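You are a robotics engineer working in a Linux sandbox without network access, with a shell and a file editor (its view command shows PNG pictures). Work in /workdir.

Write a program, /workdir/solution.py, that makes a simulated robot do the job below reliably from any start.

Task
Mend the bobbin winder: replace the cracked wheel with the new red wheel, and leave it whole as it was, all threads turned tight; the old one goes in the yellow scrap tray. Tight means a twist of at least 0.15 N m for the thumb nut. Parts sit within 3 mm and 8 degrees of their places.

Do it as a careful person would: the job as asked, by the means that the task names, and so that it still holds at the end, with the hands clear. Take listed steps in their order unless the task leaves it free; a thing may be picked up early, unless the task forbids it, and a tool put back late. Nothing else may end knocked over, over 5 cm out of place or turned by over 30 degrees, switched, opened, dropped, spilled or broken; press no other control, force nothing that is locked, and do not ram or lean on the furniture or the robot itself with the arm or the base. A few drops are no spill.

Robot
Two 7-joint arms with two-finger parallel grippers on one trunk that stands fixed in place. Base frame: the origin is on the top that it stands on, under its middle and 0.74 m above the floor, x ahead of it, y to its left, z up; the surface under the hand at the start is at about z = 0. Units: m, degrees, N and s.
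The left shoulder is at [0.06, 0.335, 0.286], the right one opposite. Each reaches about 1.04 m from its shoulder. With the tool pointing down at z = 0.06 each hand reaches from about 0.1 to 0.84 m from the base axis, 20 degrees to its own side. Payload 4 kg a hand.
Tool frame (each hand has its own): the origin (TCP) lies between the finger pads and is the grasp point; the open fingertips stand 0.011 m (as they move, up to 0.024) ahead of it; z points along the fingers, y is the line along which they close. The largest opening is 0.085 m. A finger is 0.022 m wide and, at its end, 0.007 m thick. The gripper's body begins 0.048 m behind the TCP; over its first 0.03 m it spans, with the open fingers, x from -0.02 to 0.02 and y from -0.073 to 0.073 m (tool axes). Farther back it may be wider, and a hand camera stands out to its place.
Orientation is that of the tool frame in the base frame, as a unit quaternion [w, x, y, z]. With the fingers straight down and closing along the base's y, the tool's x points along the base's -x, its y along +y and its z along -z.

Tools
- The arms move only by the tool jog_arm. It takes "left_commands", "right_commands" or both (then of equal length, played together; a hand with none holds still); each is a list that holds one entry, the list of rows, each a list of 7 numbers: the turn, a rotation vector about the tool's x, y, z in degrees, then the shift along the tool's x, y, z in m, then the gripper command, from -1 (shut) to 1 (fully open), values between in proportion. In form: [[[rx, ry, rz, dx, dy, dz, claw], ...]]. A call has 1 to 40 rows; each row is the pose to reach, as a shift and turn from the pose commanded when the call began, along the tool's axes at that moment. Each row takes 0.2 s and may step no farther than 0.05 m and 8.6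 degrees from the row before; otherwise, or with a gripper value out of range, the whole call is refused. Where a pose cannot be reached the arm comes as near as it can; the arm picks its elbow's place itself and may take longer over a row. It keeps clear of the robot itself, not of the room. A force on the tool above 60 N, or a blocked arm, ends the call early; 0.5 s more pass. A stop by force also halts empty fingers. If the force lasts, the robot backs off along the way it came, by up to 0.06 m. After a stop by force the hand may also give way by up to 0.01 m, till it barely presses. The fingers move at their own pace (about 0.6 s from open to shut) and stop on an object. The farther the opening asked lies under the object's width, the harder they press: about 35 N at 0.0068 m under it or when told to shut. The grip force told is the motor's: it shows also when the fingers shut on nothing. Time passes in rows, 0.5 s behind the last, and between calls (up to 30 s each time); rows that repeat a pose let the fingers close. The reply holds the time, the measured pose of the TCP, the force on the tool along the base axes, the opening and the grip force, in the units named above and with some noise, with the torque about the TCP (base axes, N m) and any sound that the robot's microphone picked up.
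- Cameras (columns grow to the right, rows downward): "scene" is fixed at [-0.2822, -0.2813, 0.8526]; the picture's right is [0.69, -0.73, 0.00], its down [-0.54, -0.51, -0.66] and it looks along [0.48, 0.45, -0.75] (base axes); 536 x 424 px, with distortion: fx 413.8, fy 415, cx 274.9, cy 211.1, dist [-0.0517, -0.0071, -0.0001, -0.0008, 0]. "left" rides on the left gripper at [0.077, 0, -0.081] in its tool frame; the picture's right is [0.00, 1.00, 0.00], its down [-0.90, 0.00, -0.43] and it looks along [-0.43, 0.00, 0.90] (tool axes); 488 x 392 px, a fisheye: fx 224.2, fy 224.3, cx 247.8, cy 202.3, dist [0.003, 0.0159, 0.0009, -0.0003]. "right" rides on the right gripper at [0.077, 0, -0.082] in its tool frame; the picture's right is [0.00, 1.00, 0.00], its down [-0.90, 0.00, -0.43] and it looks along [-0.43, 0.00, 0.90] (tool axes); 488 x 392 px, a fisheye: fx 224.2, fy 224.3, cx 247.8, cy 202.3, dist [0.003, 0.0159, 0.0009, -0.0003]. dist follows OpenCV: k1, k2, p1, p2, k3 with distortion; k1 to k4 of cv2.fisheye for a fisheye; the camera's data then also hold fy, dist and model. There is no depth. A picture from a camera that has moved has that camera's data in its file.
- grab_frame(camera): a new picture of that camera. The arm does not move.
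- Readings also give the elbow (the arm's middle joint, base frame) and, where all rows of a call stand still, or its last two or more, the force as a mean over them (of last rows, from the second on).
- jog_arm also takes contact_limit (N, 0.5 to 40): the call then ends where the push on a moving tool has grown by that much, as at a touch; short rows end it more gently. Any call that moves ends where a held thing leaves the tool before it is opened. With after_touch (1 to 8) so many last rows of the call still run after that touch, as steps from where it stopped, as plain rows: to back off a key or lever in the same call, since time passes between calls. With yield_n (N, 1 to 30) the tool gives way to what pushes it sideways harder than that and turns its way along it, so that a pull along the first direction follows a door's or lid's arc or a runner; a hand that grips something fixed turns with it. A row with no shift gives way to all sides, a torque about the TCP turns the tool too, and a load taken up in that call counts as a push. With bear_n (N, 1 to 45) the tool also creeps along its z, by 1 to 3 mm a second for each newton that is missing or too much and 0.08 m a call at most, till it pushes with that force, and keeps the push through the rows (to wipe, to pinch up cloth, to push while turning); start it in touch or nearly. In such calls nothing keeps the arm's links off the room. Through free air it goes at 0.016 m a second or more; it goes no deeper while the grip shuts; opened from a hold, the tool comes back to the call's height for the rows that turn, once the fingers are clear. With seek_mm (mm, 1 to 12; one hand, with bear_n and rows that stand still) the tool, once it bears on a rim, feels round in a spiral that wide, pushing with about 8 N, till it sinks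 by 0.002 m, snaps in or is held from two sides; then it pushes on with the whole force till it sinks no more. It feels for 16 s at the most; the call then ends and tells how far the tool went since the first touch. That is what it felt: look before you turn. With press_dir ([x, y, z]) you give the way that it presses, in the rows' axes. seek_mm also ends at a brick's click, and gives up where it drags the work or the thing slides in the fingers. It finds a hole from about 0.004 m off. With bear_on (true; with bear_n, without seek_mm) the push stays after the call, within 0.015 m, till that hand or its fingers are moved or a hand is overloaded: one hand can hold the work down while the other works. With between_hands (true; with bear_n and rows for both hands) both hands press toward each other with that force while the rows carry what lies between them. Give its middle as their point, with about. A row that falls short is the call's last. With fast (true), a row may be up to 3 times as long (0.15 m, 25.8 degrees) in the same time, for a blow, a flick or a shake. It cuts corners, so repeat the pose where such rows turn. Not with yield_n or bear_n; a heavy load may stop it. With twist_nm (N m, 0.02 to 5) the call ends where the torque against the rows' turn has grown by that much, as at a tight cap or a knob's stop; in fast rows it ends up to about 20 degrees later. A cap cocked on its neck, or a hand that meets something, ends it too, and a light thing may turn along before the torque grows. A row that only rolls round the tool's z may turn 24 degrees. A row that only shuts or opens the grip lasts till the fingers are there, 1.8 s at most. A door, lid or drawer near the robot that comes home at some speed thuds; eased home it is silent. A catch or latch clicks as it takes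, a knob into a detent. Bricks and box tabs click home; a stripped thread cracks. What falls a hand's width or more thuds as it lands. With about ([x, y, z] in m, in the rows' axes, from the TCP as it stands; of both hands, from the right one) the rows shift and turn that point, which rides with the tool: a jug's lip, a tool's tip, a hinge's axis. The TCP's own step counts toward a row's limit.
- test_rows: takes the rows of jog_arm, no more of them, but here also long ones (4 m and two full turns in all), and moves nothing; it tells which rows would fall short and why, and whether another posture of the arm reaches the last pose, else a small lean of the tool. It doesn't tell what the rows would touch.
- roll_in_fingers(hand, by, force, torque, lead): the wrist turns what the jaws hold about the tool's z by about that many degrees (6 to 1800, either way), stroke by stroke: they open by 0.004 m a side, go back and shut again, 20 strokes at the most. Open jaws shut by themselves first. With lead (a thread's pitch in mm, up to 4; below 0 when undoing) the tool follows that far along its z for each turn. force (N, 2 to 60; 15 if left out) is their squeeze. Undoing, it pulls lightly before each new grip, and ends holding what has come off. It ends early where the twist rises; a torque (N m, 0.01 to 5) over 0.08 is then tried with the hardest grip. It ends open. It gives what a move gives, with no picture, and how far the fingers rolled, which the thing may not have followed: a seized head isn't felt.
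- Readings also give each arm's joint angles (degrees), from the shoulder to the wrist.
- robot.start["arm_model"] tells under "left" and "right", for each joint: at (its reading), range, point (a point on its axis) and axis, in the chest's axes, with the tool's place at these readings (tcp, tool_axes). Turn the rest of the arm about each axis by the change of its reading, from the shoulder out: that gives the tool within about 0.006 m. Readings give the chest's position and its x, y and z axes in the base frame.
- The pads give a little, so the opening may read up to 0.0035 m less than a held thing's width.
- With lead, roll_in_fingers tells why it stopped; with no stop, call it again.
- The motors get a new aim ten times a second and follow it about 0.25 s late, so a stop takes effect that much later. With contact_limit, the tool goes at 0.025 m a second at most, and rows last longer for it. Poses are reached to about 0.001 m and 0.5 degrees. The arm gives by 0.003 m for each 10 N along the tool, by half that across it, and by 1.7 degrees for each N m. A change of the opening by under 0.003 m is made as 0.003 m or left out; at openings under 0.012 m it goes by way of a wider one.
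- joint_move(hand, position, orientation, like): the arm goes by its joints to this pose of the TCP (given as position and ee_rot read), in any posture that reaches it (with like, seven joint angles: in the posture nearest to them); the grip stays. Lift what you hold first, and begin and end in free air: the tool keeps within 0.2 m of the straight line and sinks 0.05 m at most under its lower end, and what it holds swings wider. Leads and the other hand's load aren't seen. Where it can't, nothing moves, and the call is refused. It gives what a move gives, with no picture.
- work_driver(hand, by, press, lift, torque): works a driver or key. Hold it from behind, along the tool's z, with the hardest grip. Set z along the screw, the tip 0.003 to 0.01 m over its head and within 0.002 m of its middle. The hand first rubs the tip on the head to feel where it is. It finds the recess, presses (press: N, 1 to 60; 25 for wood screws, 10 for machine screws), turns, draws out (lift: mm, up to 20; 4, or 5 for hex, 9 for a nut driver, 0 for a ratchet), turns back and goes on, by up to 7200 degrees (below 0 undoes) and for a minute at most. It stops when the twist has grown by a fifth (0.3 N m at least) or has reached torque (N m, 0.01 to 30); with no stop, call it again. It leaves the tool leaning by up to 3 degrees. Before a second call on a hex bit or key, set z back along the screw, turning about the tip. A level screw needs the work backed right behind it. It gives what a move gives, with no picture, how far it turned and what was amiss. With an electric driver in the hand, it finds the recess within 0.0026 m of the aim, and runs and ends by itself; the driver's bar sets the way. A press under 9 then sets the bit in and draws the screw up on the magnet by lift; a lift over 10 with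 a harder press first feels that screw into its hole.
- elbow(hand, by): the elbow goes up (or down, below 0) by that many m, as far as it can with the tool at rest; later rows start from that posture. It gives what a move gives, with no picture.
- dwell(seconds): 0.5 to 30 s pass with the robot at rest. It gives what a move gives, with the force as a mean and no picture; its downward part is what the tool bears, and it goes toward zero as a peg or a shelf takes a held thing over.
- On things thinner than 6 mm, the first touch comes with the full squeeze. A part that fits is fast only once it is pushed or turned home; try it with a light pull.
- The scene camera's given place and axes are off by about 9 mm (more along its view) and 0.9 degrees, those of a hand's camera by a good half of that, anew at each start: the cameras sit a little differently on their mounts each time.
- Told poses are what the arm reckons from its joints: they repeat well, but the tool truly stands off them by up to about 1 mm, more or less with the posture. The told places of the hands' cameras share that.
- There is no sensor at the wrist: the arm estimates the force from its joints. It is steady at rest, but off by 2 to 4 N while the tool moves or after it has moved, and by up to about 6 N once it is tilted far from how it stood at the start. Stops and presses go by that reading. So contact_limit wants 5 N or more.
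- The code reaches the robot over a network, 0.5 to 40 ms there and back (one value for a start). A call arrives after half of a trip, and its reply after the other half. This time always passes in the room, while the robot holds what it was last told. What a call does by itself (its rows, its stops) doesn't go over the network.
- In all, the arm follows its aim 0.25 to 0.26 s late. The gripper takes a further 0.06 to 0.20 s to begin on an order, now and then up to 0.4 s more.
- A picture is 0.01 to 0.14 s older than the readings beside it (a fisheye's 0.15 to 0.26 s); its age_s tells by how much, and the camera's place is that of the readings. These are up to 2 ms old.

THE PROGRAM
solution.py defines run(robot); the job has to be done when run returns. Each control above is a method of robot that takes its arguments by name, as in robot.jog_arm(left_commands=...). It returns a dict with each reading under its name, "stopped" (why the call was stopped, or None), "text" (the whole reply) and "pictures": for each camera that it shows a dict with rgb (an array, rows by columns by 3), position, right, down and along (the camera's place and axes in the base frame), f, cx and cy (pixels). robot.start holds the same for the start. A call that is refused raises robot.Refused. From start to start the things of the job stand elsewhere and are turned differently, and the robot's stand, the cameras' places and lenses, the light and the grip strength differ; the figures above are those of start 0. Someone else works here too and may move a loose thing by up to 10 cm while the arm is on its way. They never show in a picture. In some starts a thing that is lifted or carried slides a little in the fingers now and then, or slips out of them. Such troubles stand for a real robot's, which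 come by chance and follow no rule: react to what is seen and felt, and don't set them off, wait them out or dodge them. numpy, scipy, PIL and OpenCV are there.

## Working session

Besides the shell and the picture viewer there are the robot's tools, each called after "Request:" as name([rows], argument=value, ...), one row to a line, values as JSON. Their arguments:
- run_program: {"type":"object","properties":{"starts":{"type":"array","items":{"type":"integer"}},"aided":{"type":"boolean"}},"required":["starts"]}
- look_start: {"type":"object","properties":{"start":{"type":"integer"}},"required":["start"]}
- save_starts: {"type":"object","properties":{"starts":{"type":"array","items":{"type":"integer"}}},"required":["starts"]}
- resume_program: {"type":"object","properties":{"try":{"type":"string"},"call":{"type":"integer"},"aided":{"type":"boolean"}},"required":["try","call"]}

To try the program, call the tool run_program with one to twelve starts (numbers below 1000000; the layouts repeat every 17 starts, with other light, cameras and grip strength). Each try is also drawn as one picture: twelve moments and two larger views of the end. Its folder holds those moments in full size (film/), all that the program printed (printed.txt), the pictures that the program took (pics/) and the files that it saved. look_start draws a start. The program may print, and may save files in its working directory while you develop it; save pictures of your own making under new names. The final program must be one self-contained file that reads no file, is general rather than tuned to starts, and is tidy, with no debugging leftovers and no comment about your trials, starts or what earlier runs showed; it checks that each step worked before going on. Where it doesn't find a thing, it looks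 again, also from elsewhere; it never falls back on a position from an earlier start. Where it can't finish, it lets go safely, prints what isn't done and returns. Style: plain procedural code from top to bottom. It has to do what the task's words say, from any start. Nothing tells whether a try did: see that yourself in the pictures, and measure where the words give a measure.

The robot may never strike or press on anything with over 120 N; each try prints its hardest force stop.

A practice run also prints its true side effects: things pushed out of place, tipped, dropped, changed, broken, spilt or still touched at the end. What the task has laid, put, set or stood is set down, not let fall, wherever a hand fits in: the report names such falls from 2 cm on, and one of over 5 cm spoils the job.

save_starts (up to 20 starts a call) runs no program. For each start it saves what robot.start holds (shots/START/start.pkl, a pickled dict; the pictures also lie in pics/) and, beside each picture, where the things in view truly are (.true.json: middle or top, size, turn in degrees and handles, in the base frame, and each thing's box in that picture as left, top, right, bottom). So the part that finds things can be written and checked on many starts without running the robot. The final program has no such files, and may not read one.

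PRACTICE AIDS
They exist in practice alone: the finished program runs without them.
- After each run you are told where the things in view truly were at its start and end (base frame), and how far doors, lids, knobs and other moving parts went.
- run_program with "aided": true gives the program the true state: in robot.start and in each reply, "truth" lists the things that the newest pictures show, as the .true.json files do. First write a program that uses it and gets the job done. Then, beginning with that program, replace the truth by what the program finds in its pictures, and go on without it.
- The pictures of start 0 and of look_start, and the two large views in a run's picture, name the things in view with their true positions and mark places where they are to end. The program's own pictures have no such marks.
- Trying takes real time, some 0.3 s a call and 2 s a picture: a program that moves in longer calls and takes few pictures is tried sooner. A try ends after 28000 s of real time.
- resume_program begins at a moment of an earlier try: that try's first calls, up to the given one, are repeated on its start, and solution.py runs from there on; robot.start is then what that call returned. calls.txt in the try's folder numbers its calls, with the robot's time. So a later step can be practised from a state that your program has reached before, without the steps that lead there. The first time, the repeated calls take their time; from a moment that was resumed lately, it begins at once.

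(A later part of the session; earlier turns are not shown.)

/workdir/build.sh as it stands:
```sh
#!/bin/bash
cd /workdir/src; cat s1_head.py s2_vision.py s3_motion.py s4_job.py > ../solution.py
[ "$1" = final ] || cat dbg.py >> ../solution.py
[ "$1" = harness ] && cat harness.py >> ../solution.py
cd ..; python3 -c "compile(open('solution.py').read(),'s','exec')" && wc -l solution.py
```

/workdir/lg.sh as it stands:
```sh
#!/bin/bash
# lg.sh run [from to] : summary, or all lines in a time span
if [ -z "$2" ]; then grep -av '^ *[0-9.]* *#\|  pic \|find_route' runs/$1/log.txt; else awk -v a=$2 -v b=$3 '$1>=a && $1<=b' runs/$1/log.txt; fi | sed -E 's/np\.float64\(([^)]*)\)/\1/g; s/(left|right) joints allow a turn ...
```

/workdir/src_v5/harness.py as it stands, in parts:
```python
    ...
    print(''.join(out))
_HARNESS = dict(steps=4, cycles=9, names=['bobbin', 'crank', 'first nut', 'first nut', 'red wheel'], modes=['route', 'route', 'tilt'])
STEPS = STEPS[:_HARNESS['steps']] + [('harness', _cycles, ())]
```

```bash
cd /workdir && W=220 ./lg.sh 028_start220 485 2000 | grep -v ' pic \|search_table\|search_heaps' | sed 's/ el \[[^]]*\]//; s/J\[[^]]*\]//; s/{.contact_limit.: 8}/c8/' | head -70
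```

```text
 486.2   #13 l jog 6  [0.2408, -0.1394, 0.1595, 239.9, -0.2] w 0.0853 0.0 F [-1.3, -0.5, -1.4]  
 486.2 approach left [0.24, -0.14, 0.16, 240.0, 0.0] 
 486.2 search_all ('red wheel', 0, [0.1687, -0.1328, 0.0007, 0.0], 0.63, 'TRUE [0.169, -0.133] z[0.0, 0.012] yaw -81.0 tilt 0 d=[-0.3, 0.2]') 
 488.4   #16 l jog 5  [0.1682, -0.1328, 0.0905, 240.0, -0.2] w 0.0499 0.1 F [0.4, -0.5, -1.3]  
 488.4 approach left [0.1687, -0.1328, 0.0266, 240.0, 0.0] 
 489.5   #17 l jog 3  [0.1688, -0.1328, 0.0515, 240.0, 0.3] w 0.0499 0.1 F [0.0, 1.1, -1.3]  
 491.5   #18 l jog 7 c8 [0.1694, -0.1332, 0.0328, 240.1, 0.1] w 0.0499 0.0 F [-0.1, 1.7, 1.4] STOP row 7 : touch
 492.8   #19 l jog 3 c8 [0.1685, -0.1328, 0.0328, 240.3, 0.0] w 0.0499 0.2 F [-0.7, 0.8, 1.8] STOP row 3 : touch
 493.9   #20 l jog 3 c8 [0.166, -0.1374, 0.036, 239.7, 0.0] w 0.0499 0.1 F [-0.5, 0.5, 0.7]  
 495.2   #21 l jog 4 c8 [0.1666, -0.1376, 0.0331, 239.9, 0.3] w 0.0499 0.0 F [-1.5, 1.2, 0.4] STOP row 4 : touch
 496.3   #22 l jog 3 c8 [0.1655, -0.1375, 0.0332, 240.0, -0.3] w 0.0499 0.3 F [-1.3, 0.3, -0.7] STOP row 3 : touch
 497.8   #23 l jog 5 c8 [0.1711, -0.1277, 0.0377, 240.0, -0.3] w 0.0499 0.1 F [0.5, 0.3, -1.7]  
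 499.1   #24 l jog 4 c8 [0.1709, -0.1278, 0.0263, 240.0, -0.3] w 0.0499 0.0 F [0.5, -1.0, -1.3]  
 500.7   #25 l jog 1  [0.171, -0.1278, 0.0264, 240.0, -0.3] w 0.0335 35.5 F [0.5, -1.3, -1.5]  
 500.7 hold red wheel [ 5.6 -0.  25.6] pitch 0.0 -> 0 
 502.0   #26 l jog 4  [0.1709, -0.1274, 0.0613, 240.0, -0.3] w 0.0335 35.7 F [-0.1, -0.2, -0.9]  
 502.0 find_route [[0.216, -0.216, 0.113, -62.7, -0.1], [0.233, -0.249, 0.103, -64.7, 0.0], [0.238, -0.259, 0.065, -44.6, 0.0]] 
 504.4   #28 l jog 9  [0.2158, -0.2163, 0.1123, -62.9, -0.2] w 0.0335 35.4 F [1.1, -0.3, -1.9]  
 505.5   #29 l jog 3  [0.2328, -0.2494, 0.1024, -64.7, -0.2] w 0.0335 35.6 F [0.5, 0.6, -1.2]  
 506.9   #30 l jog 4  [0.2373, -0.2588, 0.0648, -44.7, 0.1] w 0.0335 35.6 F [-1.1, 1.5, -1.5]  
 506.9 approach left [0.2377, -0.2589, 0.0396, -44.6, 0.0] 
 506.9 check_hold red wheel [ 5.6 -0.  25.6] 120 -> [ 5.2  0.5 25.6] 120.0 TRUE [0.24, -0.262] z[0.038, 0.051] yaw -7.0 tilt 1 d=[0.7, -0.9]
 507.8   #32 l jog 2  [0.2382, -0.2585, 0.0576, -44.7, 0.1] w 0.0335 35.3 F [-0.1, 0.1, -1.0]  
 509.6   #33 l jog 11 {'contact_limit': 6} [0.2385, -0.2594, 0.0505, -44.7, -0.1] w 0.0335 35.5 F [-0.1, 0.5, -1.1] STOP row 7 : touch
 519.7   #34 l jog 2 {'bear_n': 7, 'seek_mm': 3} [0.2397, -0.2596, 0.0408, -44.4, -0.1] w 0.0335 35.3 F [-0.5, -0.5, 1.0] STOP row 2 : it sank and bears again, or is held from two sidesJ[230.0, -18
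 519.7 push_home short 1.2 side [ 1.4 -0.8] 
 521.0   #35 l jog 1  [0.2397, -0.2596, 0.0406, -44.4, -0.1] w 0.0484 0.1 F [0.0, -0.1, -0.1]  
 522.5   #36 l jog 5  [0.2383, -0.2586, 0.09, -44.4, 0.1] w 0.0484 0.0 F [-0.8, -1.0, -0.9]  
 522.5 sight ('red wheel', [0.2424, -0.2629, 0.014, 75.4], 0.58, 'moved', array([ 0.8, -0.1]), 'TRUE [0.242, -0.263] z[0.014, 0.026] yaw -6.0 tilt 0 d=[0.4, 0.1]') 
 523.6   #38 l jog 3  [0.2381, -0.2585, 0.1202, -44.4, 0.3] w 0.0484 0.0 F [-0.2, -0.1, -0.9]  
 523.6 find_route [[0.328, -0.136, 0.334, -50.5, 0.1], [0.414, -0.021, 0.37, -45.0, 0.0]] 
 526.6   #40 l jog 10  [0.3278, -0.136, 0.334, -50.4, 0.2] w 0.0853 0.1 F [0.6, 0.5, -1.2]  
 528.3   #41 l jog 6  [0.4139, -0.0212, 0.3703, -45.0, -0.0] w 0.0853 0.0 F [-0.3, -0.4, -1.2]  
 528.3 end real 73
```

```bash
cd /workdir && sed -i "s/modes=\['route', 'route', 'tilt'\]/modes=['route']/" src/harness.py && ./build.sh harness
```

```text
1629 solution.py
```

Request:
run_program(starts=[2,11,12,16,3,7], aided=true)

```text
start 2: the program ran to its end; ended at 3435 s after 3229 calls; force stops 0; side effects: none; picture: runs/029_start2/film.png
truly, at the start (base frame, m): drive wheel middle [0.21, -0.231, 0.034], turned -45.0 degrees; red wheel middle [0.073, -0.126, 0.006], turned 15.0 degrees; winder cover middle [0.23, -0.252, 0.039], turned -45.0 degrees; crank wheel middle [0.21, -0.231, 0.06], turned -45.0 degrees; orange bobbin middle [0.261, -0.282, 0.05], turned -45.0 degrees; thumb nut middle [0.167, -0.188, 0.05], turned -45.0 degrees; thumb nut middle [0.294, -0.315, 0.05], turned -45.0 degrees; cracked wheel middle [0.242, -0.263, 0.02], turned -45.0 degrees; winder scrap top [0.367, -0.378, 0.004], turned 32.0 degrees; leaflet middle [0.371, -0.116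, 0.133], turned -45.0 degrees; yellow scrap tray middle [0.367, -0.378, 0.013], turned 32.0 degrees
truly, at the end (base frame, m): drive wheel middle [0.21, -0.231, 0.034], turned -45.0 degrees; winding spindle middle [0.261, -0.282, 0.035], turned -45.0 degrees; red wheel middle [0.022, -0.065, 0.017], turned -68.0 degrees; winder cover middle [0.23, -0.252, 0.039], turned -45.0 degrees; crank wheel middle [0.25, -0.143, 0.02], turned -78.0 degrees; orange bobbin middle [0.08, -0.192, 0.006], turned -103.0 degrees; thumb nut middle [0.194, -0.079, 0.015], turned -47.0 degrees; thumb nut middle [0.294, -0.315, 0.05], turned -45.0 degrees; cracked wheel middle [0.242, -0.263, 0.02], turned -45.0 degrees; winder scrap top [0.368, -0.38, 0.004], turned 32.0 degrees; leaflet middle [0.371, -0.116, 0.133], turned -45.0 degrees; yellow scrap tray middle [0.368, -0.38, 0.013], turned 32.0 degrees
Setback: the red wheel was not between the fingers.
Setback: the crank could not be brought within reach.
Setback: the crank could not be brought within reach.
Setback: the crank could not be brought within reach.
Setback: the crank could not be brought within reach.
Setback: the crank could not be brought within reach.
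Setback: the crank could not be brought within reach.
Setback: the crank was not between the fingers.
Setback: there is no clear way back for the left hand.
Setback: the crank could not be brought within reach.
Setback: the crank could not be brought within reach.
Setback: the first nut was not between the fingers.
Setback: the first nut was not between the fingers.
Setback: the first nut is caught.
Setback: the first nut is caught.
Setback: the first nut is caught.
Setback: the first nut is caught.
Setback: the first nut is caught.
Setback: the first nut is caught.
Setback: the first nut is caught.
Setback: the first nut is caught.
Setback: the red wheel could not be brought within reach.
Setback: the red wheel could not be brought within reach.
Setback: the red wheel could not be brought within reach.
Setback: the red wheel could not be brought within reach.
Setback: the red wheel could not be brought within reach.
Setback: the red wheel could not be brought within reach.
Setback: the red wheel could not be brought within reach.
Setback: the red wheel could not be brought within reach.
Setback: the red wheel could not be brought within reach.
Setback: the red wheel could not be brought within reach.
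.X....X.X
The winder is mended and the cracked wheel is in the tray.

start 11: the program ran to its end; ended at 2042 s after 1648 calls; force stops 0; side effects: none; picture: runs/029_start11/film.png
truly, at the start (base frame, m): drive wheel middle [0.21, -0.231, 0.034], turned -45.0 degrees; red wheel middle [0.172, -0.412, 0.006], turned 58.0 degrees; winder cover middle [0.23, -0.252, 0.039], turned -45.0 degrees; crank wheel middle [0.21, -0.231, 0.06], turned -45.0 degrees; orange bobbin middle [0.261, -0.282, 0.05], turned -45.0 degrees; thumb nut middle [0.167, -0.188, 0.05], turned -45.0 degrees; thumb nut middle [0.294, -0.315, 0.05], turned -45.0 degrees; cracked wheel middle [0.242, -0.263, 0.02], turned -45.0 degrees; winder scrap top [0.421, -0.499, 0.004], turned -45.0 degrees; yellow scrap tray middle [0.421, -0.499, 0.013], turned -45.0 degrees; leaflet middle [0.328, -0.098, 0.133], turned -36.0 degrees
truly, at the end (base frame, m): 
Setback: the crank slipped out of the fingers.
Setback: the crank was not between the fingers.
Setback: the crank could not be brought within reach.
Setback: the crank could not be brought within reach.
Setback: the crank could not be brought within reach.
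Setback: the crank could not be brought within reach.
Setback: the crank could not be brought within reach.
Setback: the crank could not be brought within reach.
Setback: the crank could not be brought within reach.
Setback: the crank was not between the fingers.
Setback: the crank was not between the fingers.
Setback: the first nut could not be brought within reach.
Setback: the red wheel slipped out of the fingers.
..X....f.
The winder is mended and the cracked wheel is in the tray.

start 12: the program ran to its end; ended at 3365 s after 3110 calls; force stops 0; side effects: none; picture: runs/029_start12/film.png
truly, at the start (base frame, m): drive wheel middle [0.21, -0.231, 0.034], turned -45.0 degrees; winding spindle middle [0.261, -0.282, 0.035], turned -45.0 degrees; red wheel middle [0.047, -0.17, 0.006], turned 28.0 degrees; winder cover middle [0.23, -0.252, 0.039], turned -45.0 degrees; crank wheel middle [0.21, -0.231, 0.06], turned -45.0 degrees; orange bobbin middle [0.261, -0.282, 0.05], turned -45.0 degrees; thumb nut middle [0.167, -0.188, 0.05], turned -45.0 degrees; thumb nut middle [0.294, -0.315, 0.05], turned -45.0 degrees; cracked wheel middle [0.242, -0.263, 0.02], turned -45.0 degrees; winder scrap top [0.421, -0.499, 0.004], turned -45.0 degrees; leaflet middle [0.386, -0.111, 0.133], turned -38.0 degrees; yellow scrap tray middle [0.421, -0.499, 0.013], turned -45.0 degrees
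truly, at the end (base frame, m): drive wheel middle [0.21, -0.231, 0.034], turned -45.0 degrees; winding spindle middle [0.261, -0.282, 0.035], turned -45.0 degrees; red wheel middle [0.338, -0.193, 0.017], turned -18.0 degrees; winder cover middle [0.23, -0.252, 0.039], turned -45.0 degrees; crank wheel middle [0.073, -0.031, 0.016], turned -60.0 degrees; orange bobbin middle [0.354, -0.22, 0.01], turned -143.0 degrees; thumb nut middle [0.123, -0.187, 0.011], turned -65.0 degrees; thumb nut middle [0.294, -0.315, 0.05], turned -45.0 degrees; cracked wheel middle [0.242, -0.263, 0.02], turned -45.0 degrees; winder scrap top [0.421, -0.499, 0.004], turned -45.0 degrees; leaflet middle [0.387, -0.109, 0.133], turned -38.0 degrees; yellow scrap tray middle [0.421, -0.499, 0.013], turned -45.0 degrees
Setback: the first nut was not between the fingers.
Setback: the first nut was not between the fingers.
Setback: the first nut could not be brought within reach.
Setback: the first nut could not be brought within reach.
Setback: the first nut was not between the fingers.
Setback: the first nut was not between the fingers.
Setback: the first nut slipped out of the fingers.
Setback: the first nut could not be brought within reach.
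Setback: the first nut was not between the fingers.
Setback: the first nut was not between the fingers.
Setback: the crank is not where it was.
Setback: the crank could not be brought within reach.
Setback: the crank could not be brought within reach.
Setback: the crank could not be brought within reach.
Setback: the crank could not be brought within reach.
Setback: the crank could not be brought within reach.
Setback: the crank could not be brought within reach.
Setback: the crank could not be brought within reach.
Setback: the crank could not be brought within reach.
Setback: the crank could not be brought within reach.
Setback: the bobbin could not be brought within reach.
Setback: the bobbin could not be brought within reach.
Setback: the bobbin could not be brought within reach.
Setback: the bobbin could not be brought within reach.
Setback: the bobbin could not be brought within reach.
Setback: the bobbin could not be brought within reach.
Setback: the bobbin could not be brought within reach.
Setback: the bobbin could not be brought within reach.
Setback: the bobbin could not be brought within reach.
Setback: the bobbin could not be brought within reach.
Setback: the red wheel was not between the fingers.
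Setback: the red wheel was not between the fingers.
Setback: the red wheel was not between the fingers.
Setback: the red wheel was not between the fingers.
Setback: the red wheel was not between the fingers.
Setback: the red wheel was not between the fingers.
XXffX..X
The winder is mended and the cracked wheel is in the tray.

start 16: the program ran to its end; ended at 945 s after 875 calls; force stops 0; side effects: none; picture: runs/029_start16/film.png
truly, at the start (base frame, m): drive wheel middle [0.21, -0.231, 0.034], turned -45.0 degrees; red wheel middle [0.065, -0.193, 0.006], turned 80.0 degrees; winder cover middle [0.23, -0.252, 0.039], turned -45.0 degrees; crank wheel middle [0.21, -0.231, 0.06], turned -45.0 degrees; orange bobbin middle [0.261, -0.282, 0.05], turned -45.0 degrees; thumb nut middle [0.167, -0.188, 0.05], turned -45.0 degrees; thumb nut middle [0.294, -0.315, 0.05], turned -45.0 degrees; cracked wheel middle [0.242, -0.263, 0.02], turned -45.0 degrees; winder scrap top [0.311, -0.409, 0.004], turned -171.0 degrees; leaflet middle [0.349, -0.142, 0.133], turned -45.0 degrees; yellow scrap tray middle [0.311, -0.409, 0.013], turned -171.0 degrees
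truly, at the end (base frame, m): drive wheel middle [0.21, -0.231, 0.034], turned -45.0 degrees; winding spindle middle [0.261, -0.282, 0.035], turned -45.0 degrees; red wheel middle [0.095, -0.161, 0.006], turned -128.0 degrees; winder cover middle [0.23, -0.252, 0.039], turned -45.0 degrees; crank wheel middle [0.125, 0.064, 0.016], turned -45.0 degrees; orange bobbin middle [0.184, -0.356, 0.006], turned 5.0 degrees; thumb nut middle [0.021, -0.206, 0.007], turned 136.0 degrees; thumb nut middle [0.294, -0.315, 0.05], turned -45.0 degrees; cracked wheel middle [0.242, -0.263, 0.02], turned -45.0 degrees; winder scrap top [0.311, -0.409, 0.004], turned -171.0 degrees; leaflet middle [0.351, -0.141, 0.133], turned -46.0 degrees; yellow scrap tray middle [0.311, -0.409, 0.013], turned -171.0 degrees
hin reach.
Setback: the crank could not be brought within reach.
Setback: the crank could not be brought within reach.
Setback: there is no clear way back for the right hand.
Setback: there is no clear way back for the right hand.
Setback: there is no clear way back for the right hand.
Setback: there is no clear way back for the right hand.
Setback: there is no clear way back for the right hand.
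Setback: there is no clear way back for the right hand.
Setback: there is no clear way back for the right hand.
Setback: there is no clear way back for the right hand.
Setback: there is no clear way back for the right hand.
Setback: there is no clear way back for the right hand.
Setback: there is no clear way back for the right hand.
Setback: there is no clear way back for the right hand.
Setback: there is no clear way back for the right hand.
Setback: there is no clear way back for the right hand.
Setback: there is no clear way back for the right hand.
Setback: there is no clear way back for the right hand.
Setback: there is no clear way back for the right hand.
Setback: there is no clear way back for the right hand.
Setback: there is no clear way back for the right hand.
Setback: there is no clear way back for the right hand.
Setback: there is no clear way back for the right hand.
Setback: there is no clear way back for the right hand.
Setback: there is no clear way back for the right hand.
Setback: there is no clear way back for the right hand.
Setback: there is no clear way back for the right hand.
Setback: there is no clear way back for the right hand.
Setback: there is no clear way back for the right hand.
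Setback: there is no clear way back for the right hand.
Setback: there is no clear way back for the right hand.
Setback: there is no clear way back for the right hand.
Setback: there is no clear way back for the right hand.
Setback: there is no clear way back for the right hand.
Setback: there is no clear way back for the right hand.
Setback: there is no clear way back for the right hand.
Setback: there is no clear way back for the right hand.
Setback: there is no clear way back for the right hand.
Setback: there is no clear way back for the right hand.
Setback: there is no clear way back for the right hand.
Setback: there is no clear way back for the right hand.
Setback: there is no clear way back for the right hand.
f.f..XXXX
While clearing the hands: there is no clear way back for the right hand
The winder is mended and the cracked wheel is in the tray.

start 3: the program ran to its end; ended at 695 s after 502 calls; force stops 0; side effects: none; picture: runs/029_start3/film.png
truly, at the start (base frame, m): drive wheel middle [0.185, 0.188, 0.034], turned -90.0 degrees; winding spindle middle [0.185, 0.116, 0.035], turned -90.0 degrees; red wheel middle [0.003, 0.21, 0.006], turned 159.0 degrees; winder cover middle [0.185, 0.159, 0.039], turned -90.0 degrees; crank wheel middle [0.185, 0.188, 0.06], turned -90.0 degrees; orange bobbin middle [0.185, 0.116, 0.05], turned -90.0 degrees; thumb nut middle [0.185, 0.249, 0.05], turned -90.0 degrees; thumb nut middle [0.185, 0.069, 0.05], turned -90.0 degrees; cracked wheel middle [0.185, 0.143, 0.02], turned -90.0 degrees; winder scrap top [0.145, -0.15, 0.004], turned -90.0 degrees; leaflet middle [0.478, 0.202, 0.133], turned -80.0 degrees; yellow scrap tray middle [0.145, -0.15, 0.013], turned -90.0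 degrees
truly, at the end (base frame, m): 
....f....
The winder is mended and the cracked wheel is in the tray.

start 7: the program ran to its end; ended at 2267 s after 3296 calls; force stops 0; side effects: none; picture: runs/029_start7/film.png
truly, at the start (base frame, m): drive wheel middle [0.21, -0.231, 0.034], turned -45.0 degrees; red wheel middle [0.089, -0.113, 0.006], turned -41.0 degrees; winder cover middle [0.23, -0.252, 0.039], turned -45.0 degrees; crank wheel middle [0.21, -0.231, 0.06], turned -45.0 degrees; orange bobbin middle [0.261, -0.282, 0.05], turned -45.0 degrees; thumb nut middle [0.167, -0.188, 0.05], turned -45.0 degrees; thumb nut middle [0.294, -0.315, 0.05], turned -45.0 degrees; cracked wheel middle [0.242, -0.263, 0.02], turned -45.0 degrees; winder scrap top [0.421, -0.499, 0.004], turned -45.0 degrees; leaflet middle [0.365, 0.015, 0.133], turned -62.0 degrees; yellow scrap tray middle [0.421, -0.499, 0.013], turned -45.0 degrees
truly, at the end (base frame, m): 
Setback: the left hand did not get where it was sent.
Setback: the crank was not between the fingers.
Setback: the crank was not between the fingers.
Setback: the crank could not be brought within reach.
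Setback: the left hand did not get where it was sent.
Setback: the left hand did not get where it was sent.
Setback: the left hand did not get where it was sent.
Setback: the left hand did not get where it was sent.
Setback: there is no clear way back for the left hand.
Setback: the first nut could not be brought within reach.
Setback: the first nut could not be brought within reach.
Setback: the first nut could not be brought within reach.
Setback: the first nut could not be brought within reach.
Setback: the first nut could not be brought within reach.
Setback: there is no clear way back for the left hand.
Setback: the first nut could not be brought within reach.
Setback: the first nut could not be brought within reach.
Setback: the first nut could not be brought within reach.
Setback: harness: no route.
Setback: harness: no route.
Setback: harness: no route.
Setback: harness: no route.
Setback: harness: no route.
Setback: harness: no route.
Setback: harness: no route.
Setback: harness: no route.
Setback: harness: no route.
Setback: harness: no route.
Setback: harness: no route.
Setback: harness: no route.
Setback: harness: no route.
Setback: harness: no route.
Setback: harness: no route.
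Setback: harness: no route.
Setback: harness: no route.
Setback: harness: no route.
Setback: harness: no route.
Setback: harness: no route.
Setback: harness: no route.
Setback: harness: no route.
...Xff..f
The winder is mended and the cracked wheel is in the tray.
```

```bash
cd /workdir; for s in 2 11 12 16 3 7; do echo "== $s"; ./lg.sh 029_start$s | grep 'DROPPED\|RESULT' | awk '/DROPPED/{d=$1" "$3" "$4" "$5" "$6" "$7; next}{print d" ->"; print "      "$0}' | paste - - | sed -E 's/ +/ /g; s/RESULT //; s/route//g; s/d=.*//' | cut -c1-190; done
```

```text
== 2
220.6 red wheel  [0.2605, -0.2811, ->	 331.2 red wheel  setbacks 1 took 111 TRUE [0.005, -0.116] z[0.0, 0.012] yaw 80.0 tilt 0 
341.9 crank  [0.2106, -0.2126, 0.043, ->	 1436.5 crank  STUCK the crank could not be brought within reach
1452.0 bobbin  [0.2454, -0.2749, 0.043, ->	 1512.6 bobbin  setbacks 0 took 61 TRUE [0.08, -0.191] z[0.0, 0.012] yaw -81.0 tilt 0 
1525.1 first nut  [0.1659, -0.1881, ->	 1655.6 first nut  setbacks 0 took 130 TRUE [0.126, -0.102] z[0.0, 0.015] yaw 116.0 tilt 0 
1664.5 first nut  [0.1595, -0.1727, ->	 1688.4 first nut  setbacks 0 took 24 TRUE [0.121, -0.105] z[0.0, 0.015] yaw 95.0 tilt 0 
1696.9 first nut  [0.1584, -0.1737, ->	 1816.9 first nut  setbacks 0 took 120 TRUE [0.126, -0.103] z[0.0, 0.015] yaw -110.0 tilt 0 
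1826.2 first nut  [0.1667, -0.1878, ->	 3160.2 first nut  STUCK the first nut is caught
3178.7 bobbin  [0.1399, -0.2206, 0.0, ->	 3208.3 bobbin  setbacks 0 took 30 TRUE [0.08, -0.192] z[0.0, 0.012] yaw -103.0 tilt 0 
3220.2 red wheel  [0.1908, -0.1884, ->	 3432.2 red wheel  STUCK the red wheel could not be brought within reach
== 11
226.4 first nut  [0.1656, -0.1878, ->	 284.0 first nut  setbacks 0 took 58 TRUE [0.096, -0.192] z[0.0, 0.015] yaw -51.0 tilt 0 
296.2 crank  [0.2088, -0.2318, 0.054, ->	 386.5 crank  setbacks 1 took 90 TRUE [-0.01, -0.118] z[0.0, 0.032] yaw -30.0 tilt 0 
396.7 crank  [0.1979, -0.2002, 0.043, ->	 1406.2 crank  STUCK the crank was not between the fingers
1420.2 first nut  [0.1537, -0.1777, ->	 1558.9 first nut  setbacks 1 took 139 TRUE [0.006, -0.117] z[0.0, 0.015] yaw -13.0 tilt 0 
1597.0 red wheel  [0.2589, -0.2823, ->	 1734.9 red wheel  setbacks 1 took 138 TRUE [0.186, -0.312] z[0.0, 0.012] yaw 154.0 tilt 0 
1753.4 bobbin  [0.2593, -0.2817, 0.057, ->	 1850.8 bobbin  setbacks 0 took 97 TRUE [0.364, -0.297] z[0.0, 0.012] yaw 126.0 tilt 0 
1867.5 red wheel  [0.2589, -0.2826, ->	 1899.9 red wheel  setbacks 0 took 32 TRUE [0.184, -0.313] z[0.0, 0.012] yaw -97.0 tilt 0 
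1917.3 bobbin  [0.2599, -0.282, 0.057, ->	 1982.4 bobbin  setbacks 0 took 65 TRUE [0.33, -0.234] z[0.0, 0.012] yaw 50.0 tilt 180 
1998.8 red wheel  [0.2592, -0.282, ->	 2035.3 red wheel  setbacks 0 took 36 TRUE [0.184, -0.313] z[0.0, 0.012] yaw -97.0 tilt 0 
== 12
208.0 first nut  [0.1662, -0.1882, ->	 1235.5 first nut  STUCK the first nut was not between the fingers
208.0 first nut  [0.1662, -0.1882, ->	 1488.9 crank  STUCK the crank could not be brought within reach
1506.8 bobbin  [0.2603, -0.2822, 0.057, ->	 1567.1 bobbin  setbacks 0 took 60 TRUE [0.335, -0.253] z[0.0, 0.012] yaw -149.0 tilt 180 
1578.9 bobbin  [0.2765, -0.2713, 0.043, ->	 1606.0 bobbin  setbacks 0 took 27 TRUE [0.335, -0.252] z[0.0, 0.012] yaw -22.0 tilt 180 
1617.8 bobbin  [0.2924, -0.2691, 0.012, ->	 2363.7 bobbin  STUCK the bobbin could not be brought within reach
2381.7 red wheel  [0.2045, -0.1831, ->	 2492.3 red wheel  setbacks 0 took 111 TRUE [0.11, -0.117] z[0.0, 0.012] yaw 127.0 tilt 0 
2502.8 red wheel  [0.26, -0.2814, ->	 2558.8 red wheel  setbacks 0 took 56 TRUE [0.11, -0.117] z[0.0, 0.012] yaw 68.0 tilt 0 
2571.5 red wheel  [0.2597, -0.2821, ->	 3358.4 red wheel  STUCK the red wheel was not found
== 16
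229.0 red wheel  [0.1976, -0.2256, ->	 258.1 red wheel  setbacks 0 took 29 TRUE [0.095, -0.161] z[0.0, 0.012] yaw 166.0 tilt 180 
270.1 bobbin  [0.2602, -0.2824, 0.057, ->	 338.9 bobbin  setbacks 0 took 69 TRUE [0.186, -0.357] z[0.0, 0.012] yaw 9.0 tilt 0 
352.1 red wheel  [0.1651, -0.2169, ->	 381.2 red wheel  setbacks 0 took 29 TRUE [0.095, -0.161] z[0.0, 0.012] yaw -128.0 tilt 180 
592.4 bobbin  [0.194, -0.2315, 0.043, ->	 653.8 bobbin  setbacks 0 took 61 TRUE [0.184, -0.356] z[0.0, 0.012] yaw 5.0 tilt 0 
694.3 crank  [0.1974, -0.1942, 0.043, ->	 856.1 crank  setbacks 4 took 162 TRUE [0.125, 0.064] z[0.0, 0.032] yaw -45.0 tilt 0 
694.3 crank  [0.1974, -0.1942, 0.043, ->	 914.9 first nut  STUCK there is no clear way back for the right hand
694.3 crank  [0.1974, -0.1942, 0.043, ->	 924.4 bobbin  STUCK there is no clear way back for the right hand
694.3 crank  [0.1974, -0.1942, 0.043, ->	 933.9 crank  STUCK there is no clear way back for the right hand
694.3 crank  [0.1974, -0.1942, 0.043, ->	 943.5 red wheel  STUCK there is no clear way back for the right hand
== 3
219.3 first nut  [0.1845, 0.2472, ->	 243.9 first nut  setbacks 0 took 25 TRUE [0.246, 0.309] z[0.0, 0.015] yaw 78.0 tilt 0 
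256.4 bobbin  [0.1653, 0.1167, 0.043, ->	 288.7 bobbin  setbacks 0 took 32 TRUE [0.095, 0.099] z[0.0, 0.012] yaw -135.0 tilt 0 
299.3 bobbin  [0.1853, 0.1147, 0.057, ->	 361.9 bobbin  setbacks 0 took 63 TRUE [0.096, 0.1] z[0.0, 0.012] yaw -26.0 tilt 0 
372.8 first nut  [0.1837, 0.2478, ->	 479.8 first nut  setbacks 0 took 107 TRUE [0.245, 0.31] z[0.0, 0.015] yaw -57.0 tilt 0 
493.1 red wheel  [0.1699, 0.1163, ->	 524.0 red wheel  setbacks 0 took 31 TRUE [0.096, 0.13] z[0.0, 0.012] yaw 86.0 tilt 180 
536.1 bobbin  [0.1851, 0.1148, 0.057, ->	 565.6 bobbin  setbacks 0 took 30 TRUE [0.092, 0.096] z[0.0, 0.012] yaw -5.0 tilt 0 
575.6 crank  [0.1586, 0.174, 0.012, ->	 612.1 crank  setbacks 0 took 36 TRUE [0.08, 0.188] z[0.0, 0.032] yaw -45.0 tilt 0 
621.1 crank  [0.15, 0.1798, 0.012, ->	 647.4 crank  setbacks 0 took 26 TRUE [0.08, 0.188] z[0.0, 0.032] yaw -45.0 tilt 0 
656.6 crank  [0.1673, 0.1834, 0.043, ->	 690.2 crank  setbacks 0 took 34 TRUE [0.08, 0.188] z[0.0, 0.032] yaw -45.0 tilt 0 
== 7
228.1 crank  [0.228, -0.223, 0.043, ->	 634.3 crank  setbacks 3 took 406 TRUE [0.305, -0.208] z[0.0, 0.032] yaw -30.0 tilt 0 
645.8 first nut  [0.1662, -0.1882, ->	 774.1 first nut  setbacks 4 took 128 TRUE [0.036, -0.161] z[0.0, 0.015] yaw 126.0 tilt 0 
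789.2 red wheel  [0.2492, -0.2195, ->	 826.6 red wheel  setbacks 0 took 37 TRUE [0.35, -0.251] z[0.0, 0.012] yaw -30.0 tilt 0 
842.2 first nut  [0.1666, -0.1887, ->	 1910.3 first nut  STUCK the first nut could not be brought within reach
1935.3 bobbin  [0.2611, -0.2812, 0.057, ->	 1963.7 bobbin  setbacks 0 took 28 TRUE [0.215, -0.34] z[0.0, 0.012] yaw -11.0 tilt 180 
1978.3 red wheel  [0.2614, -0.2807, ->	 2029.4 red wheel  setbacks 0 took 51 TRUE [0.067, -0.174] z[0.0, 0.012] yaw -18.0 tilt 180 
2053.3 bobbin  [0.2614, -0.2813, 0.057, ->	 2107.1 bobbin  setbacks 0 took 54 TRUE [0.215, -0.341] z[0.0, 0.012] yaw 128.0 tilt 0 
2118.1 bobbin  [0.2468, -0.3015, 0.012, ->	 2180.3 bobbin  setbacks 0 took 62 TRUE [0.216, -0.34] z[0.0, 0.012] yaw 141.0 tilt 0 
2211.7 red wheel  [0.1442, -0.1892, ->	 2255.7 red wheel  setbacks 0 took 44 TRUE [0.107, -0.185] z[0.0, 0.012] yaw -34.0 tilt 180 
```

```bash
cd /workdir && F() { W=${5:-190} ./lg.sh 029_start$1 $2 $3 | grep "$4" | sed -E 's/ el \[[^]]*\]//; s/J\[[^]]*\]//; s/\{.contact_limit.: ([0-9]+)\}/c\1/; s/TRUE/T/; s/left hand would fall short//; s/right hand would fall short//'; }; echo "--- 2 crank"; F 2 341 700 'search_all\|hold \|!!\|approach.*None\|approach.*0\.0[0-9]*, [-0-9.]*, [-0-9.]*\]' | head -40; echo "--- 2 nut"; F 2 1826 3160 'search_all\|hold \|!!\|approach.*None' | head -30
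```

```text
--- 2 crank
 349.7 search_all ('crank', 95, [0.239, -0.145, 0.0, 15.2], 0.15, 'T [0.25, -0.143] z[-0.01, 0.051] yaw -78.0 tilt 90 d=[-11.0, -2.0]') 
 349.7 approach left None 
 349.7 approach left None 
 354.1 approach right None 
 367.7 search_all ('crank', 95, [0.2393, -0.1453, 0.0, 13.2], 0.16, 'T [0.25, -0.143] z[-0.01, 0.051] yaw -78.0 tilt 90 d=[-10.7, -2.3]') 
 367.7 approach left None 
 367.7 approach left None 
 372.3 approach right None 
 382.4 search_all ('crank', 95, [0.2395, -0.1448, 0.0, 11.3], 0.16, 'T [0.25, -0.143] z[-0.01, 0.051] yaw -78.0 tilt 90 d=[-10.5, -1.8]') 
 382.4 approach left None 
 382.4 approach left None 
 386.9 approach right None 
 396.9 search_all ('crank', 95, [0.2393, -0.1448, 0.0, 14.8], 0.13, 'T [0.25, -0.143] z[-0.01, 0.051] yaw -78.0 tilt 90 d=[-10.7, -1.8]') 
 407.5 search_all ('crank', 95, [0.2399, -0.144, 0.0, 12.6], 0.14, 'T [0.25, -0.143] z[-0.01, 0.051] yaw -78.0 tilt 90 d=[-10.1, -1.0]') 
 461.9 search_all ('crank', 95, [-0.0588, 0.0371, 0.0, 120.7], -0.01, 'T [0.25, -0.143] z[-0.01, 0.051] yaw -78.0 tilt 90 d=[-308.8, 180.1]') cpu 1.1
 491.9 search_all ('crank', 95, [0.2395, -0.1445, 0.0, 17.4], 0.13, 'T [0.25, -0.143] z[-0.01, 0.051] yaw -78.0 tilt 90 d=[-10.5, -1.5]') 
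 515.5 search_all ('crank', 95, [0.2393, -0.1448, 0.0, 12.2], 0.16, 'T [0.25, -0.143] z[-0.01, 0.051] yaw -78.0 tilt 90 d=[-10.7, -1.8]') 
 515.5 approach left None 
 515.5 approach left None 
 520.2 approach right None 
 536.0 search_all ('crank', 95, [0.2388, -0.1448, 0.0, 15.4], 0.16, 'T [0.25, -0.143] z[-0.01, 0.051] yaw -78.0 tilt 90 d=[-11.2, -1.8]') 
 548.8 search_all ('crank', 95, [0.2396, -0.1455, 0.0, 10.2], 0.14, 'T [0.25, -0.143] z[-0.01, 0.051] yaw -78.0 tilt 90 d=[-10.4, -2.5]') 
 607.2 search_all ('crank', 95, [-0.0537, 0.0409, 0.0, -50.9], -0.05, 'T [0.25, -0.143] z[-0.01, 0.051] yaw -78.0 tilt 90 d=[-303.7, 183.9]') cpu 1.2
 643.9 search_all ('crank', 95, [0.2393, -0.1445, 0.0, 19.2], 0.13, 'T [0.25, -0.143] z[-0.01, 0.051] yaw -78.0 tilt 90 d=[-10.7, -1.5]') 
 670.6 search_all ('crank', 95, [0.2393, -0.1448, 0.0, 10.2], 0.12, 'T [0.25, -0.143] z[-0.01, 0.051] yaw -78.0 tilt 90 d=[-10.7, -1.8]') 
 670.6 approach left None 
 670.6 approach left None 
 677.3 approach right None 
 692.2 search_all ('crank', 95, [0.2395, -0.1443, 0.0, 12.4], 0.14, 'T [0.25, -0.143] z[-0.01, 0.051] yaw -78.0 tilt 90 d=[-10.5, -1.3]') 
--- 2 nut
1832.7 search_all ('first nut', 0, [0.2788, -0.307, 0.0585, 0.0], 0.09, 'T [0.294, -0.315] z[0.043, 0.057] yaw -45.0 tilt 0 d=[-15.2, 8.0]') 
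1843.5 !! Setback the first nut was not between the fingers in close_on
1853.7 search_all ('first nut', 0, [0.3048, -0.3267, 0.0129, 0.0], 0.08, 'T [0.294, -0.315] z[0.043, 0.057] yaw -45.0 tilt 0 d=[10.8, -11.7]') 
1862.8 search_all ('first nut', 0, [0.2943, -0.3362, 0.0262, 0.0], 0.06, 'T [0.294, -0.315] z[0.043, 0.057] yaw -45.0 tilt 0 d=[0.3, -21.2]') 
1881.6 search_all ('first nut', 0, [0.3168, -0.3183, 0.0438, 0.0], 0.03, 'T [0.294, -0.315] z[0.043, 0.057] yaw -45.0 tilt 0 d=[22.8, -3.3]') 
1902.0 search_all ('first nut', 0, [0.3167, -0.3338, 0.0, 0.0], 0.03, 'T [0.294, -0.315] z[0.043, 0.057] yaw -45.0 tilt 0 d=[22.7, -18.8]') 
1951.0 search_all ('first nut', 90, [-0.0978, 0.0425, 0.0, 6.3], -0.07, 'T [0.194, -0.079] z[-0.001, 0.031] yaw -47.0 tilt 120 d=[-291.8, 121.5]') 
1951.0 approach left None 
1951.0 approach left None 
1971.6 !! Setback the first nut was not between the fingers in close_on
1987.5 search_all ('first nut', 0, [0.3146, -0.3389, 0.0, 0.0], 0.05, 'T [0.294, -0.315] z[0.043, 0.057] yaw -45.0 tilt 0 d=[20.6, -23.9]') 
1994.8 search_all ('first nut', 0, [0.2612, -0.258, 0.0555, 0.0], -0.0, 'T [0.294, -0.315] z[0.043, 0.057] yaw -45.0 tilt 0 d=[-32.8, 57.0]') 
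2018.0 search_all ('first nut', 0, [0.294, -0.3314, 0.0507, 0.0], 0.0, 'T [0.294, -0.315] z[0.043, 0.057] yaw -45.0 tilt 0 d=[-0.0, -16.4]') 
2041.7 search_all ('first nut', 90, [0.2659, -0.6378, 0.0, -160.4], 0.01, 'T [0.294, -0.315] z[0.043, 0.057] yaw -45.0 tilt 0 d=[-28.1, -322.8]') cpu 1.1
2064.5 search_all ('first nut', 0, [0.3199, -0.3144, 0.0455, 0.0], -0.01, 'T [0.294, -0.315] z[0.043, 0.057] yaw -45.0 tilt 0 d=[25.9, 0.6]') 
2064.5 approach left None 
2073.3 hold first nut [-2.2  0.  27.8] pitch 8.0 -> 8 askew
2077.2 !! Setback the first nut is caught in pick
2085.3 search_all ('first nut', 0, [0.3169, -0.3339, 0.0, 0.0], 0.05, 'T [0.294, -0.315] z[0.043, 0.057] yaw -45.0 tilt 0 d=[22.9, -18.9]') 
2098.2 search_all ('first nut', 0, [0.1387, -0.163, 0.0, 0.0], 0.06, 'T [0.194, -0.079] z[-0.001, 0.031] yaw -47.0 tilt 120 d=[-55.3, -84.0]') 
2120.2 search_all ('first nut', 0, [0.3133, -0.336, 0.002, 0.0], 0.07, 'T [0.294, -0.315] z[0.043, 0.057] yaw -45.0 tilt 0 d=[19.3, -21.0]') 
2140.0 search_all ('first nut', 0, [0.3146, -0.3364, 0.0021, 0.0], 0.02, 'T [0.294, -0.315] z[0.043, 0.057] yaw -45.0 tilt 0 d=[20.6, -21.4]') 
2159.9 search_all ('first nut', 0, [0.3146, -0.3389, 0.0, 0.0], 0.07, 'T [0.294, -0.315] z[0.043, 0.057] yaw -45.0 tilt 0 d=[20.6, -23.9]') 
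2159.9 approach left None 
2167.4 hold first nut [-3.9  0.  27.3] pitch 8.0 -> 8 askew
2171.3 !! Setback the first nut is caught in pick
2181.5 search_all ('first nut', 0, [0.2622, -0.2766, 0.0538, 0.0], 0.01, 'T [0.294, -0.315] z[0.043, 0.057] yaw -45.0 tilt 0 d=[-31.8, 38.4]') 
2198.6 search_all ('first nut', 0, [0.1397, -0.1627, 0.0, 0.0], 0.09, 'T [0.194, -0.079] z[-0.001, 0.031] yaw -47.0 tilt 120 d=[-54.3, -83.7]') 
2218.8 search_all ('first nut', 0, [0.2899, -0.3383, 0.0432, 0.0], 0.0, 'T [0.294, -0.315] z[0.043, 0.057] yaw -45.0 tilt 0 d=[-4.1, -23.3]') 
2238.4 search_all ('first nut', 0, [0.3141, -0.3385, 0.0, 0.0], 0.03, 'T [0.294, -0.315] z[0.043, 0.057] yaw -45.0 tilt 0 d=[20.1, -23.5]') 
```

```bash
cd /workdir && F() { W=${5:-190} ./lg.sh 029_start$1 $2 $3 | grep "$4" | sed -E 's/ el \[[^]]*\]//; s/J\[[^]]*\]//; s/\{.contact_limit.: ([0-9]+)\}/c\1/; s/TRUE/T/; s/left hand would fall short//; s/right hand would fall short//'; }; echo "--- 16"; F 16 835 875 '.' 260 | grep -v ' pic \|search_' | head -40
```

```text
--- 16
 838.1   #671 l jog 8  [0.1531, 0.1289, 0.1195, 259.1, 0.0] w 0.056 0.0 F [-0.3, -0.1, 0.5]  
 839.8   #672 l jog 6  [0.1481, 0.1235, 0.1191, 226.3, 0.2] w 0.056 0.1 F [1.1, 1.7, -0.2]  
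 841.5   #673 l jog 6  [0.1438, 0.117, 0.1182, 193.0, 0.1] w 0.056 0.1 F [-0.4, 0.4, 0.6]  
 843.1   #674 l jog 5  [0.1268, 0.0467, 0.0889, 168.7, 0.2] w 0.056 0.1 F [-0.6, 1.7, 1.1]  
 843.1 approach left [0.1265, 0.0471, 0.0253, 168.4, 0.0] 
 844.2   #675 l jog 3  [0.1265, 0.0476, 0.0505, 168.3, 0.2] w 0.056 0.0 F [0.8, 1.3, -1.4]  
 846.1   #676 l jog 7 c8 [0.1265, 0.0473, 0.0253, 168.3, -0.3] w 0.056 0.1 F [1.2, 1.7, 1.0]  
 847.7   #677 l jog 1  [0.1265, 0.0472, 0.0254, 168.3, -0.3] w 0.0405 31.8 F [1.5, 1.9, 1.8]  
 847.7 hold crank [ 8.9 -0.  25.3] pitch 0.0 -> 0 
 849.1   #678 l jog 4  [0.1262, 0.0473, 0.0604, 168.3, -0.3] w 0.0405 31.8 F [0.5, 0.6, -1.2]  
 850.3   #680 l jog 2  [0.1339, 0.0611, 0.0607, 165.5, 0.1] w 0.0405 31.7 F [-0.2, 1.3, -0.4]  
 850.3 approach left [0.1339, 0.0613, 0.0253, -194.6, 0.0] 
 853.7   #681 l jog 18 c6 [0.1339, 0.0618, 0.0255, 165.5, -0.2] w 0.0405 31.5 F [1.6, 0.3, 1.1] STOP row 14 : touch
 854.6   #682 l jog 1  [0.1339, 0.0618, 0.0255, 165.5, -0.2] w 0.0543 0.0 F [1.7, 0.1, 0.8]  
 856.1   #683 l jog 5  [0.1338, 0.0601, 0.0749, 165.5, 0.1] w 0.0543 0.1 F [-0.6, 1.3, 0.6]  
 856.1 RESULT crank route setbacks 4 took 162 T [0.125, 0.064] z[0.0, 0.032] yaw -45.0 tilt 0 d=[0.4, -0.0]
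 856.1 ===== _drop ('first nut', 'route', Generator(PCG64) at 0x7F8D23BBC4A0) real 1282
 856.1 find_route [[0.144, 0.117, 0.118, -166.8, 0.0], [0.153, 0.129, 0.119, -100.7, -0.0], [0.099, 0.113, 0.12, -43.0, -0.1], [0.11, 0.078, 0.117, 34.0, 0.1], [0.132, 0.002, 0.238, 15.4, 0.0], [0.185, -0.311, 0.091, -119.4, 0.0]] 
 856.1   test: : row 8, 9, 11, 12 (row 8: joint 6, 7 at its end (1 is at the shoulder); short by 0.034 m and 4.0 degrees; no clear posture reaches the last pos
 856.1 find_route [[0.144, 0.117, 0.118, -166.8, 0.0], [0.153, 0.129, 0.119, -100.7, -0.0], [0.099, 0.113, 0.12, -43.0, -0.1], [0.11, 0.079, 0.075, 78.7, 0.0], [0.132, 0.002, 0.238, 15.4, 0.0], [0.185, -0.311, 0.091, -119.4, 0.0]] 
 856.1   test: : row 10, 11, 13, 14 (row 10: joint 6, 7 at its end (1 is at the shoulder); short by 0.02 m and 7.0 degrees; no clear posture reaches the last p
 856.1 find_route [[0.144, 0.117, 0.118, -166.8, 0.0], [0.153, 0.129, 0.119, -100.7, -0.0], [0.099, 0.113, 0.12, -43.0, -0.1], [0.11, 0.078, 0.117, 34.0, 0.1], [0.132, 0.002, 0.238, 15.4, 0.0], [0.185, -0.311, 0.091, 45.6, 0.0]] 
 856.1   test: : row 8, 9, 10, 11 (row 8: joint 6, 7 at its end (1 is at the shoulder); short by 0.034 m and 4.0 degrees; another posture of the arm reaches th
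 856.1 find_route [[0.144, 0.117, 0.118, -166.8, 0.0], [0.153, 0.129, 0.119, -100.7, -0.0], [0.134, 0.061, 0.094, -91.0, 0.0], [0.154, 0.048, 0.108, -67.7, 0.0], [0.145, 0.0, 0.154, -29.3, 0.0], [0.132, 0.002, 0.238, 15.4, 0.0], [0.185, -0.311, 0.091, 45.6, 0.
 856.1   test: : row 7, 8, 9, 10 (row 7: joint 6, 7 at its end (1 is at the shoulder); short by 0.003 m and 9.0 degrees; another posture of the arm reaches the
 856.1 find_route [[0.144, 0.117, 0.118, -166.8, 0.0], [0.153, 0.129, 0.119, -100.7, -0.0], [0.099, 0.113, 0.12, -43.0, -0.1], [0.11, 0.078, 0.117, 34.0, 0.1], [0.132, 0.002, 0.238, 15.4, 0.0], [0.185, -0.311, 0.091, 15.6, 0.0]] 
 856.1   test: : row 8, 9, 10, 11 (row 8: joint 6, 7 at its end (1 is at the shoulder); short by 0.034 m and 4.0 degrees; another posture of the arm reaches th
 856.1 find_route [[0.144, 0.117, 0.118, -166.8, 0.0], [0.153, 0.129, 0.119, -100.7, -0.0], [0.107, 0.124, 0.113, -18.7, 0.0], [0.11, 0.078, 0.117, 34.0, 0.1], [0.134, 0.061, 0.161, 34.6, 0.1], [0.132, 0.002, 0.238, 15.4, 0.0], [0.185, -0.311, 0.091, 15.6, 0.0
 856.1   test: : row 9, 10, 11, 12 (row 9: joint 6, 7 at its end (1 is at the shoulder); short by 0.03 m and 6.0 degrees; another posture of the arm reaches th
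 856.1 find_route [[0.144, 0.117, 0.118, -166.8, 0.0], [0.153, 0.129, 0.119, -100.7, -0.0], [0.099, 0.113, 0.12, -43.0, -0.1], [0.11, 0.078, 0.117, 34.0, 0.1], [0.132, 0.002, 0.238, 15.4, 0.0], [0.185, -0.311, 0.091, -14.4, 0.0]] 
 856.1   test: : row 8, 9, 10, 11 (row 8: joint 6, 7 at its end (1 is at the shoulder); short by 0.034 m and 4.0 degrees; another posture of the arm reaches th
 856.1 find_route NONE to [0.1851, -0.3113, 0.0907, 345.6, 0.0] 
 856.1 find_route [[0.144, 0.117, 0.118, -166.8, 0.0], [0.154, 0.128, 0.12, -131.0, 0.0], [0.099, 0.113, 0.12, -43.0, -0.1], [0.11, 0.078, 0.117, 34.0, 0.1], [0.132, 0.002, 0.238, 15.4, 0.0], [0.186, -0.153, 0.215, 18.4, -0.0], [0.222, -0.282, 0.163, -8.6, -10
 856.1   test: : row 7, 8, 9, 10, 11, 12 (row 7: joint 6, 7 at its end (1 is at the shoulder); short by 0.034 m and 4.0 degrees; another posture of the arm rea
 856.1 find_route [[0.144, 0.117, 0.118, -166.8, 0.0], [0.153, 0.129, 0.119, -100.7, -0.0], [0.099, 0.113, 0.12, -43.0, -0.1], [0.11, 0.079, 0.075, 78.7, 0.0], [0.132, 0.002, 0.238, 15.4, 0.0], [0.152, -0.071, 0.279, -29.2, -0.1], [0.167, -0.127, 0.219, -32.7,
 856.1   test: : row 10, 11, 13, 14 (row 10: joint 6, 7 at its end (1 is at the shoulder); short by 0.02 m and 7.0 degrees; another posture of the arm reaches 
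 856.1 find_route [[0.144, 0.117, 0.118, -166.8, 0.0], [0.153, 0.129, 0.119, -100.7, -0.0], [0.099, 0.113, 0.12, -43.0, -0.1], [0.11, 0.078, 0.117, 34.0, 0.1], [0.132, 0.002, 0.238, 15.4, 0.0], [0.186, -0.153, 0.215, 18.4, -0.0], [0.185, -0.311, 0.091, 75.6, 0
 856.1   test: : row 8, 9, 10, 11 (row 8: joint 6, 7 at its end (1 is at the shoulder); short by 0.034 m and 4.0 degrees; another posture of the arm reaches th
 856.1 find_route [[0.144, 0.117, 0.118, -166.8, 0.0], [0.153, 0.129, 0.119, -100.7, -0.0], [0.099, 0.113, 0.12, -43.0, -0.1], [0.11, 0.078, 0.117, 34.0, 0.1], [0.124, 0.025, 0.176, 48.8, 0.0], [0.132, 0.002, 0.238, 15.4, 0.0], [0.185, -0.311, 0.091, 75.6, 0.0
 856.1   test: : row 9, 10, 11 (row 9: joint 6, 7 at its end (1 is at the shoulder); short by 0.016 m and 8.0 degrees; another posture of the arm reaches the l
```

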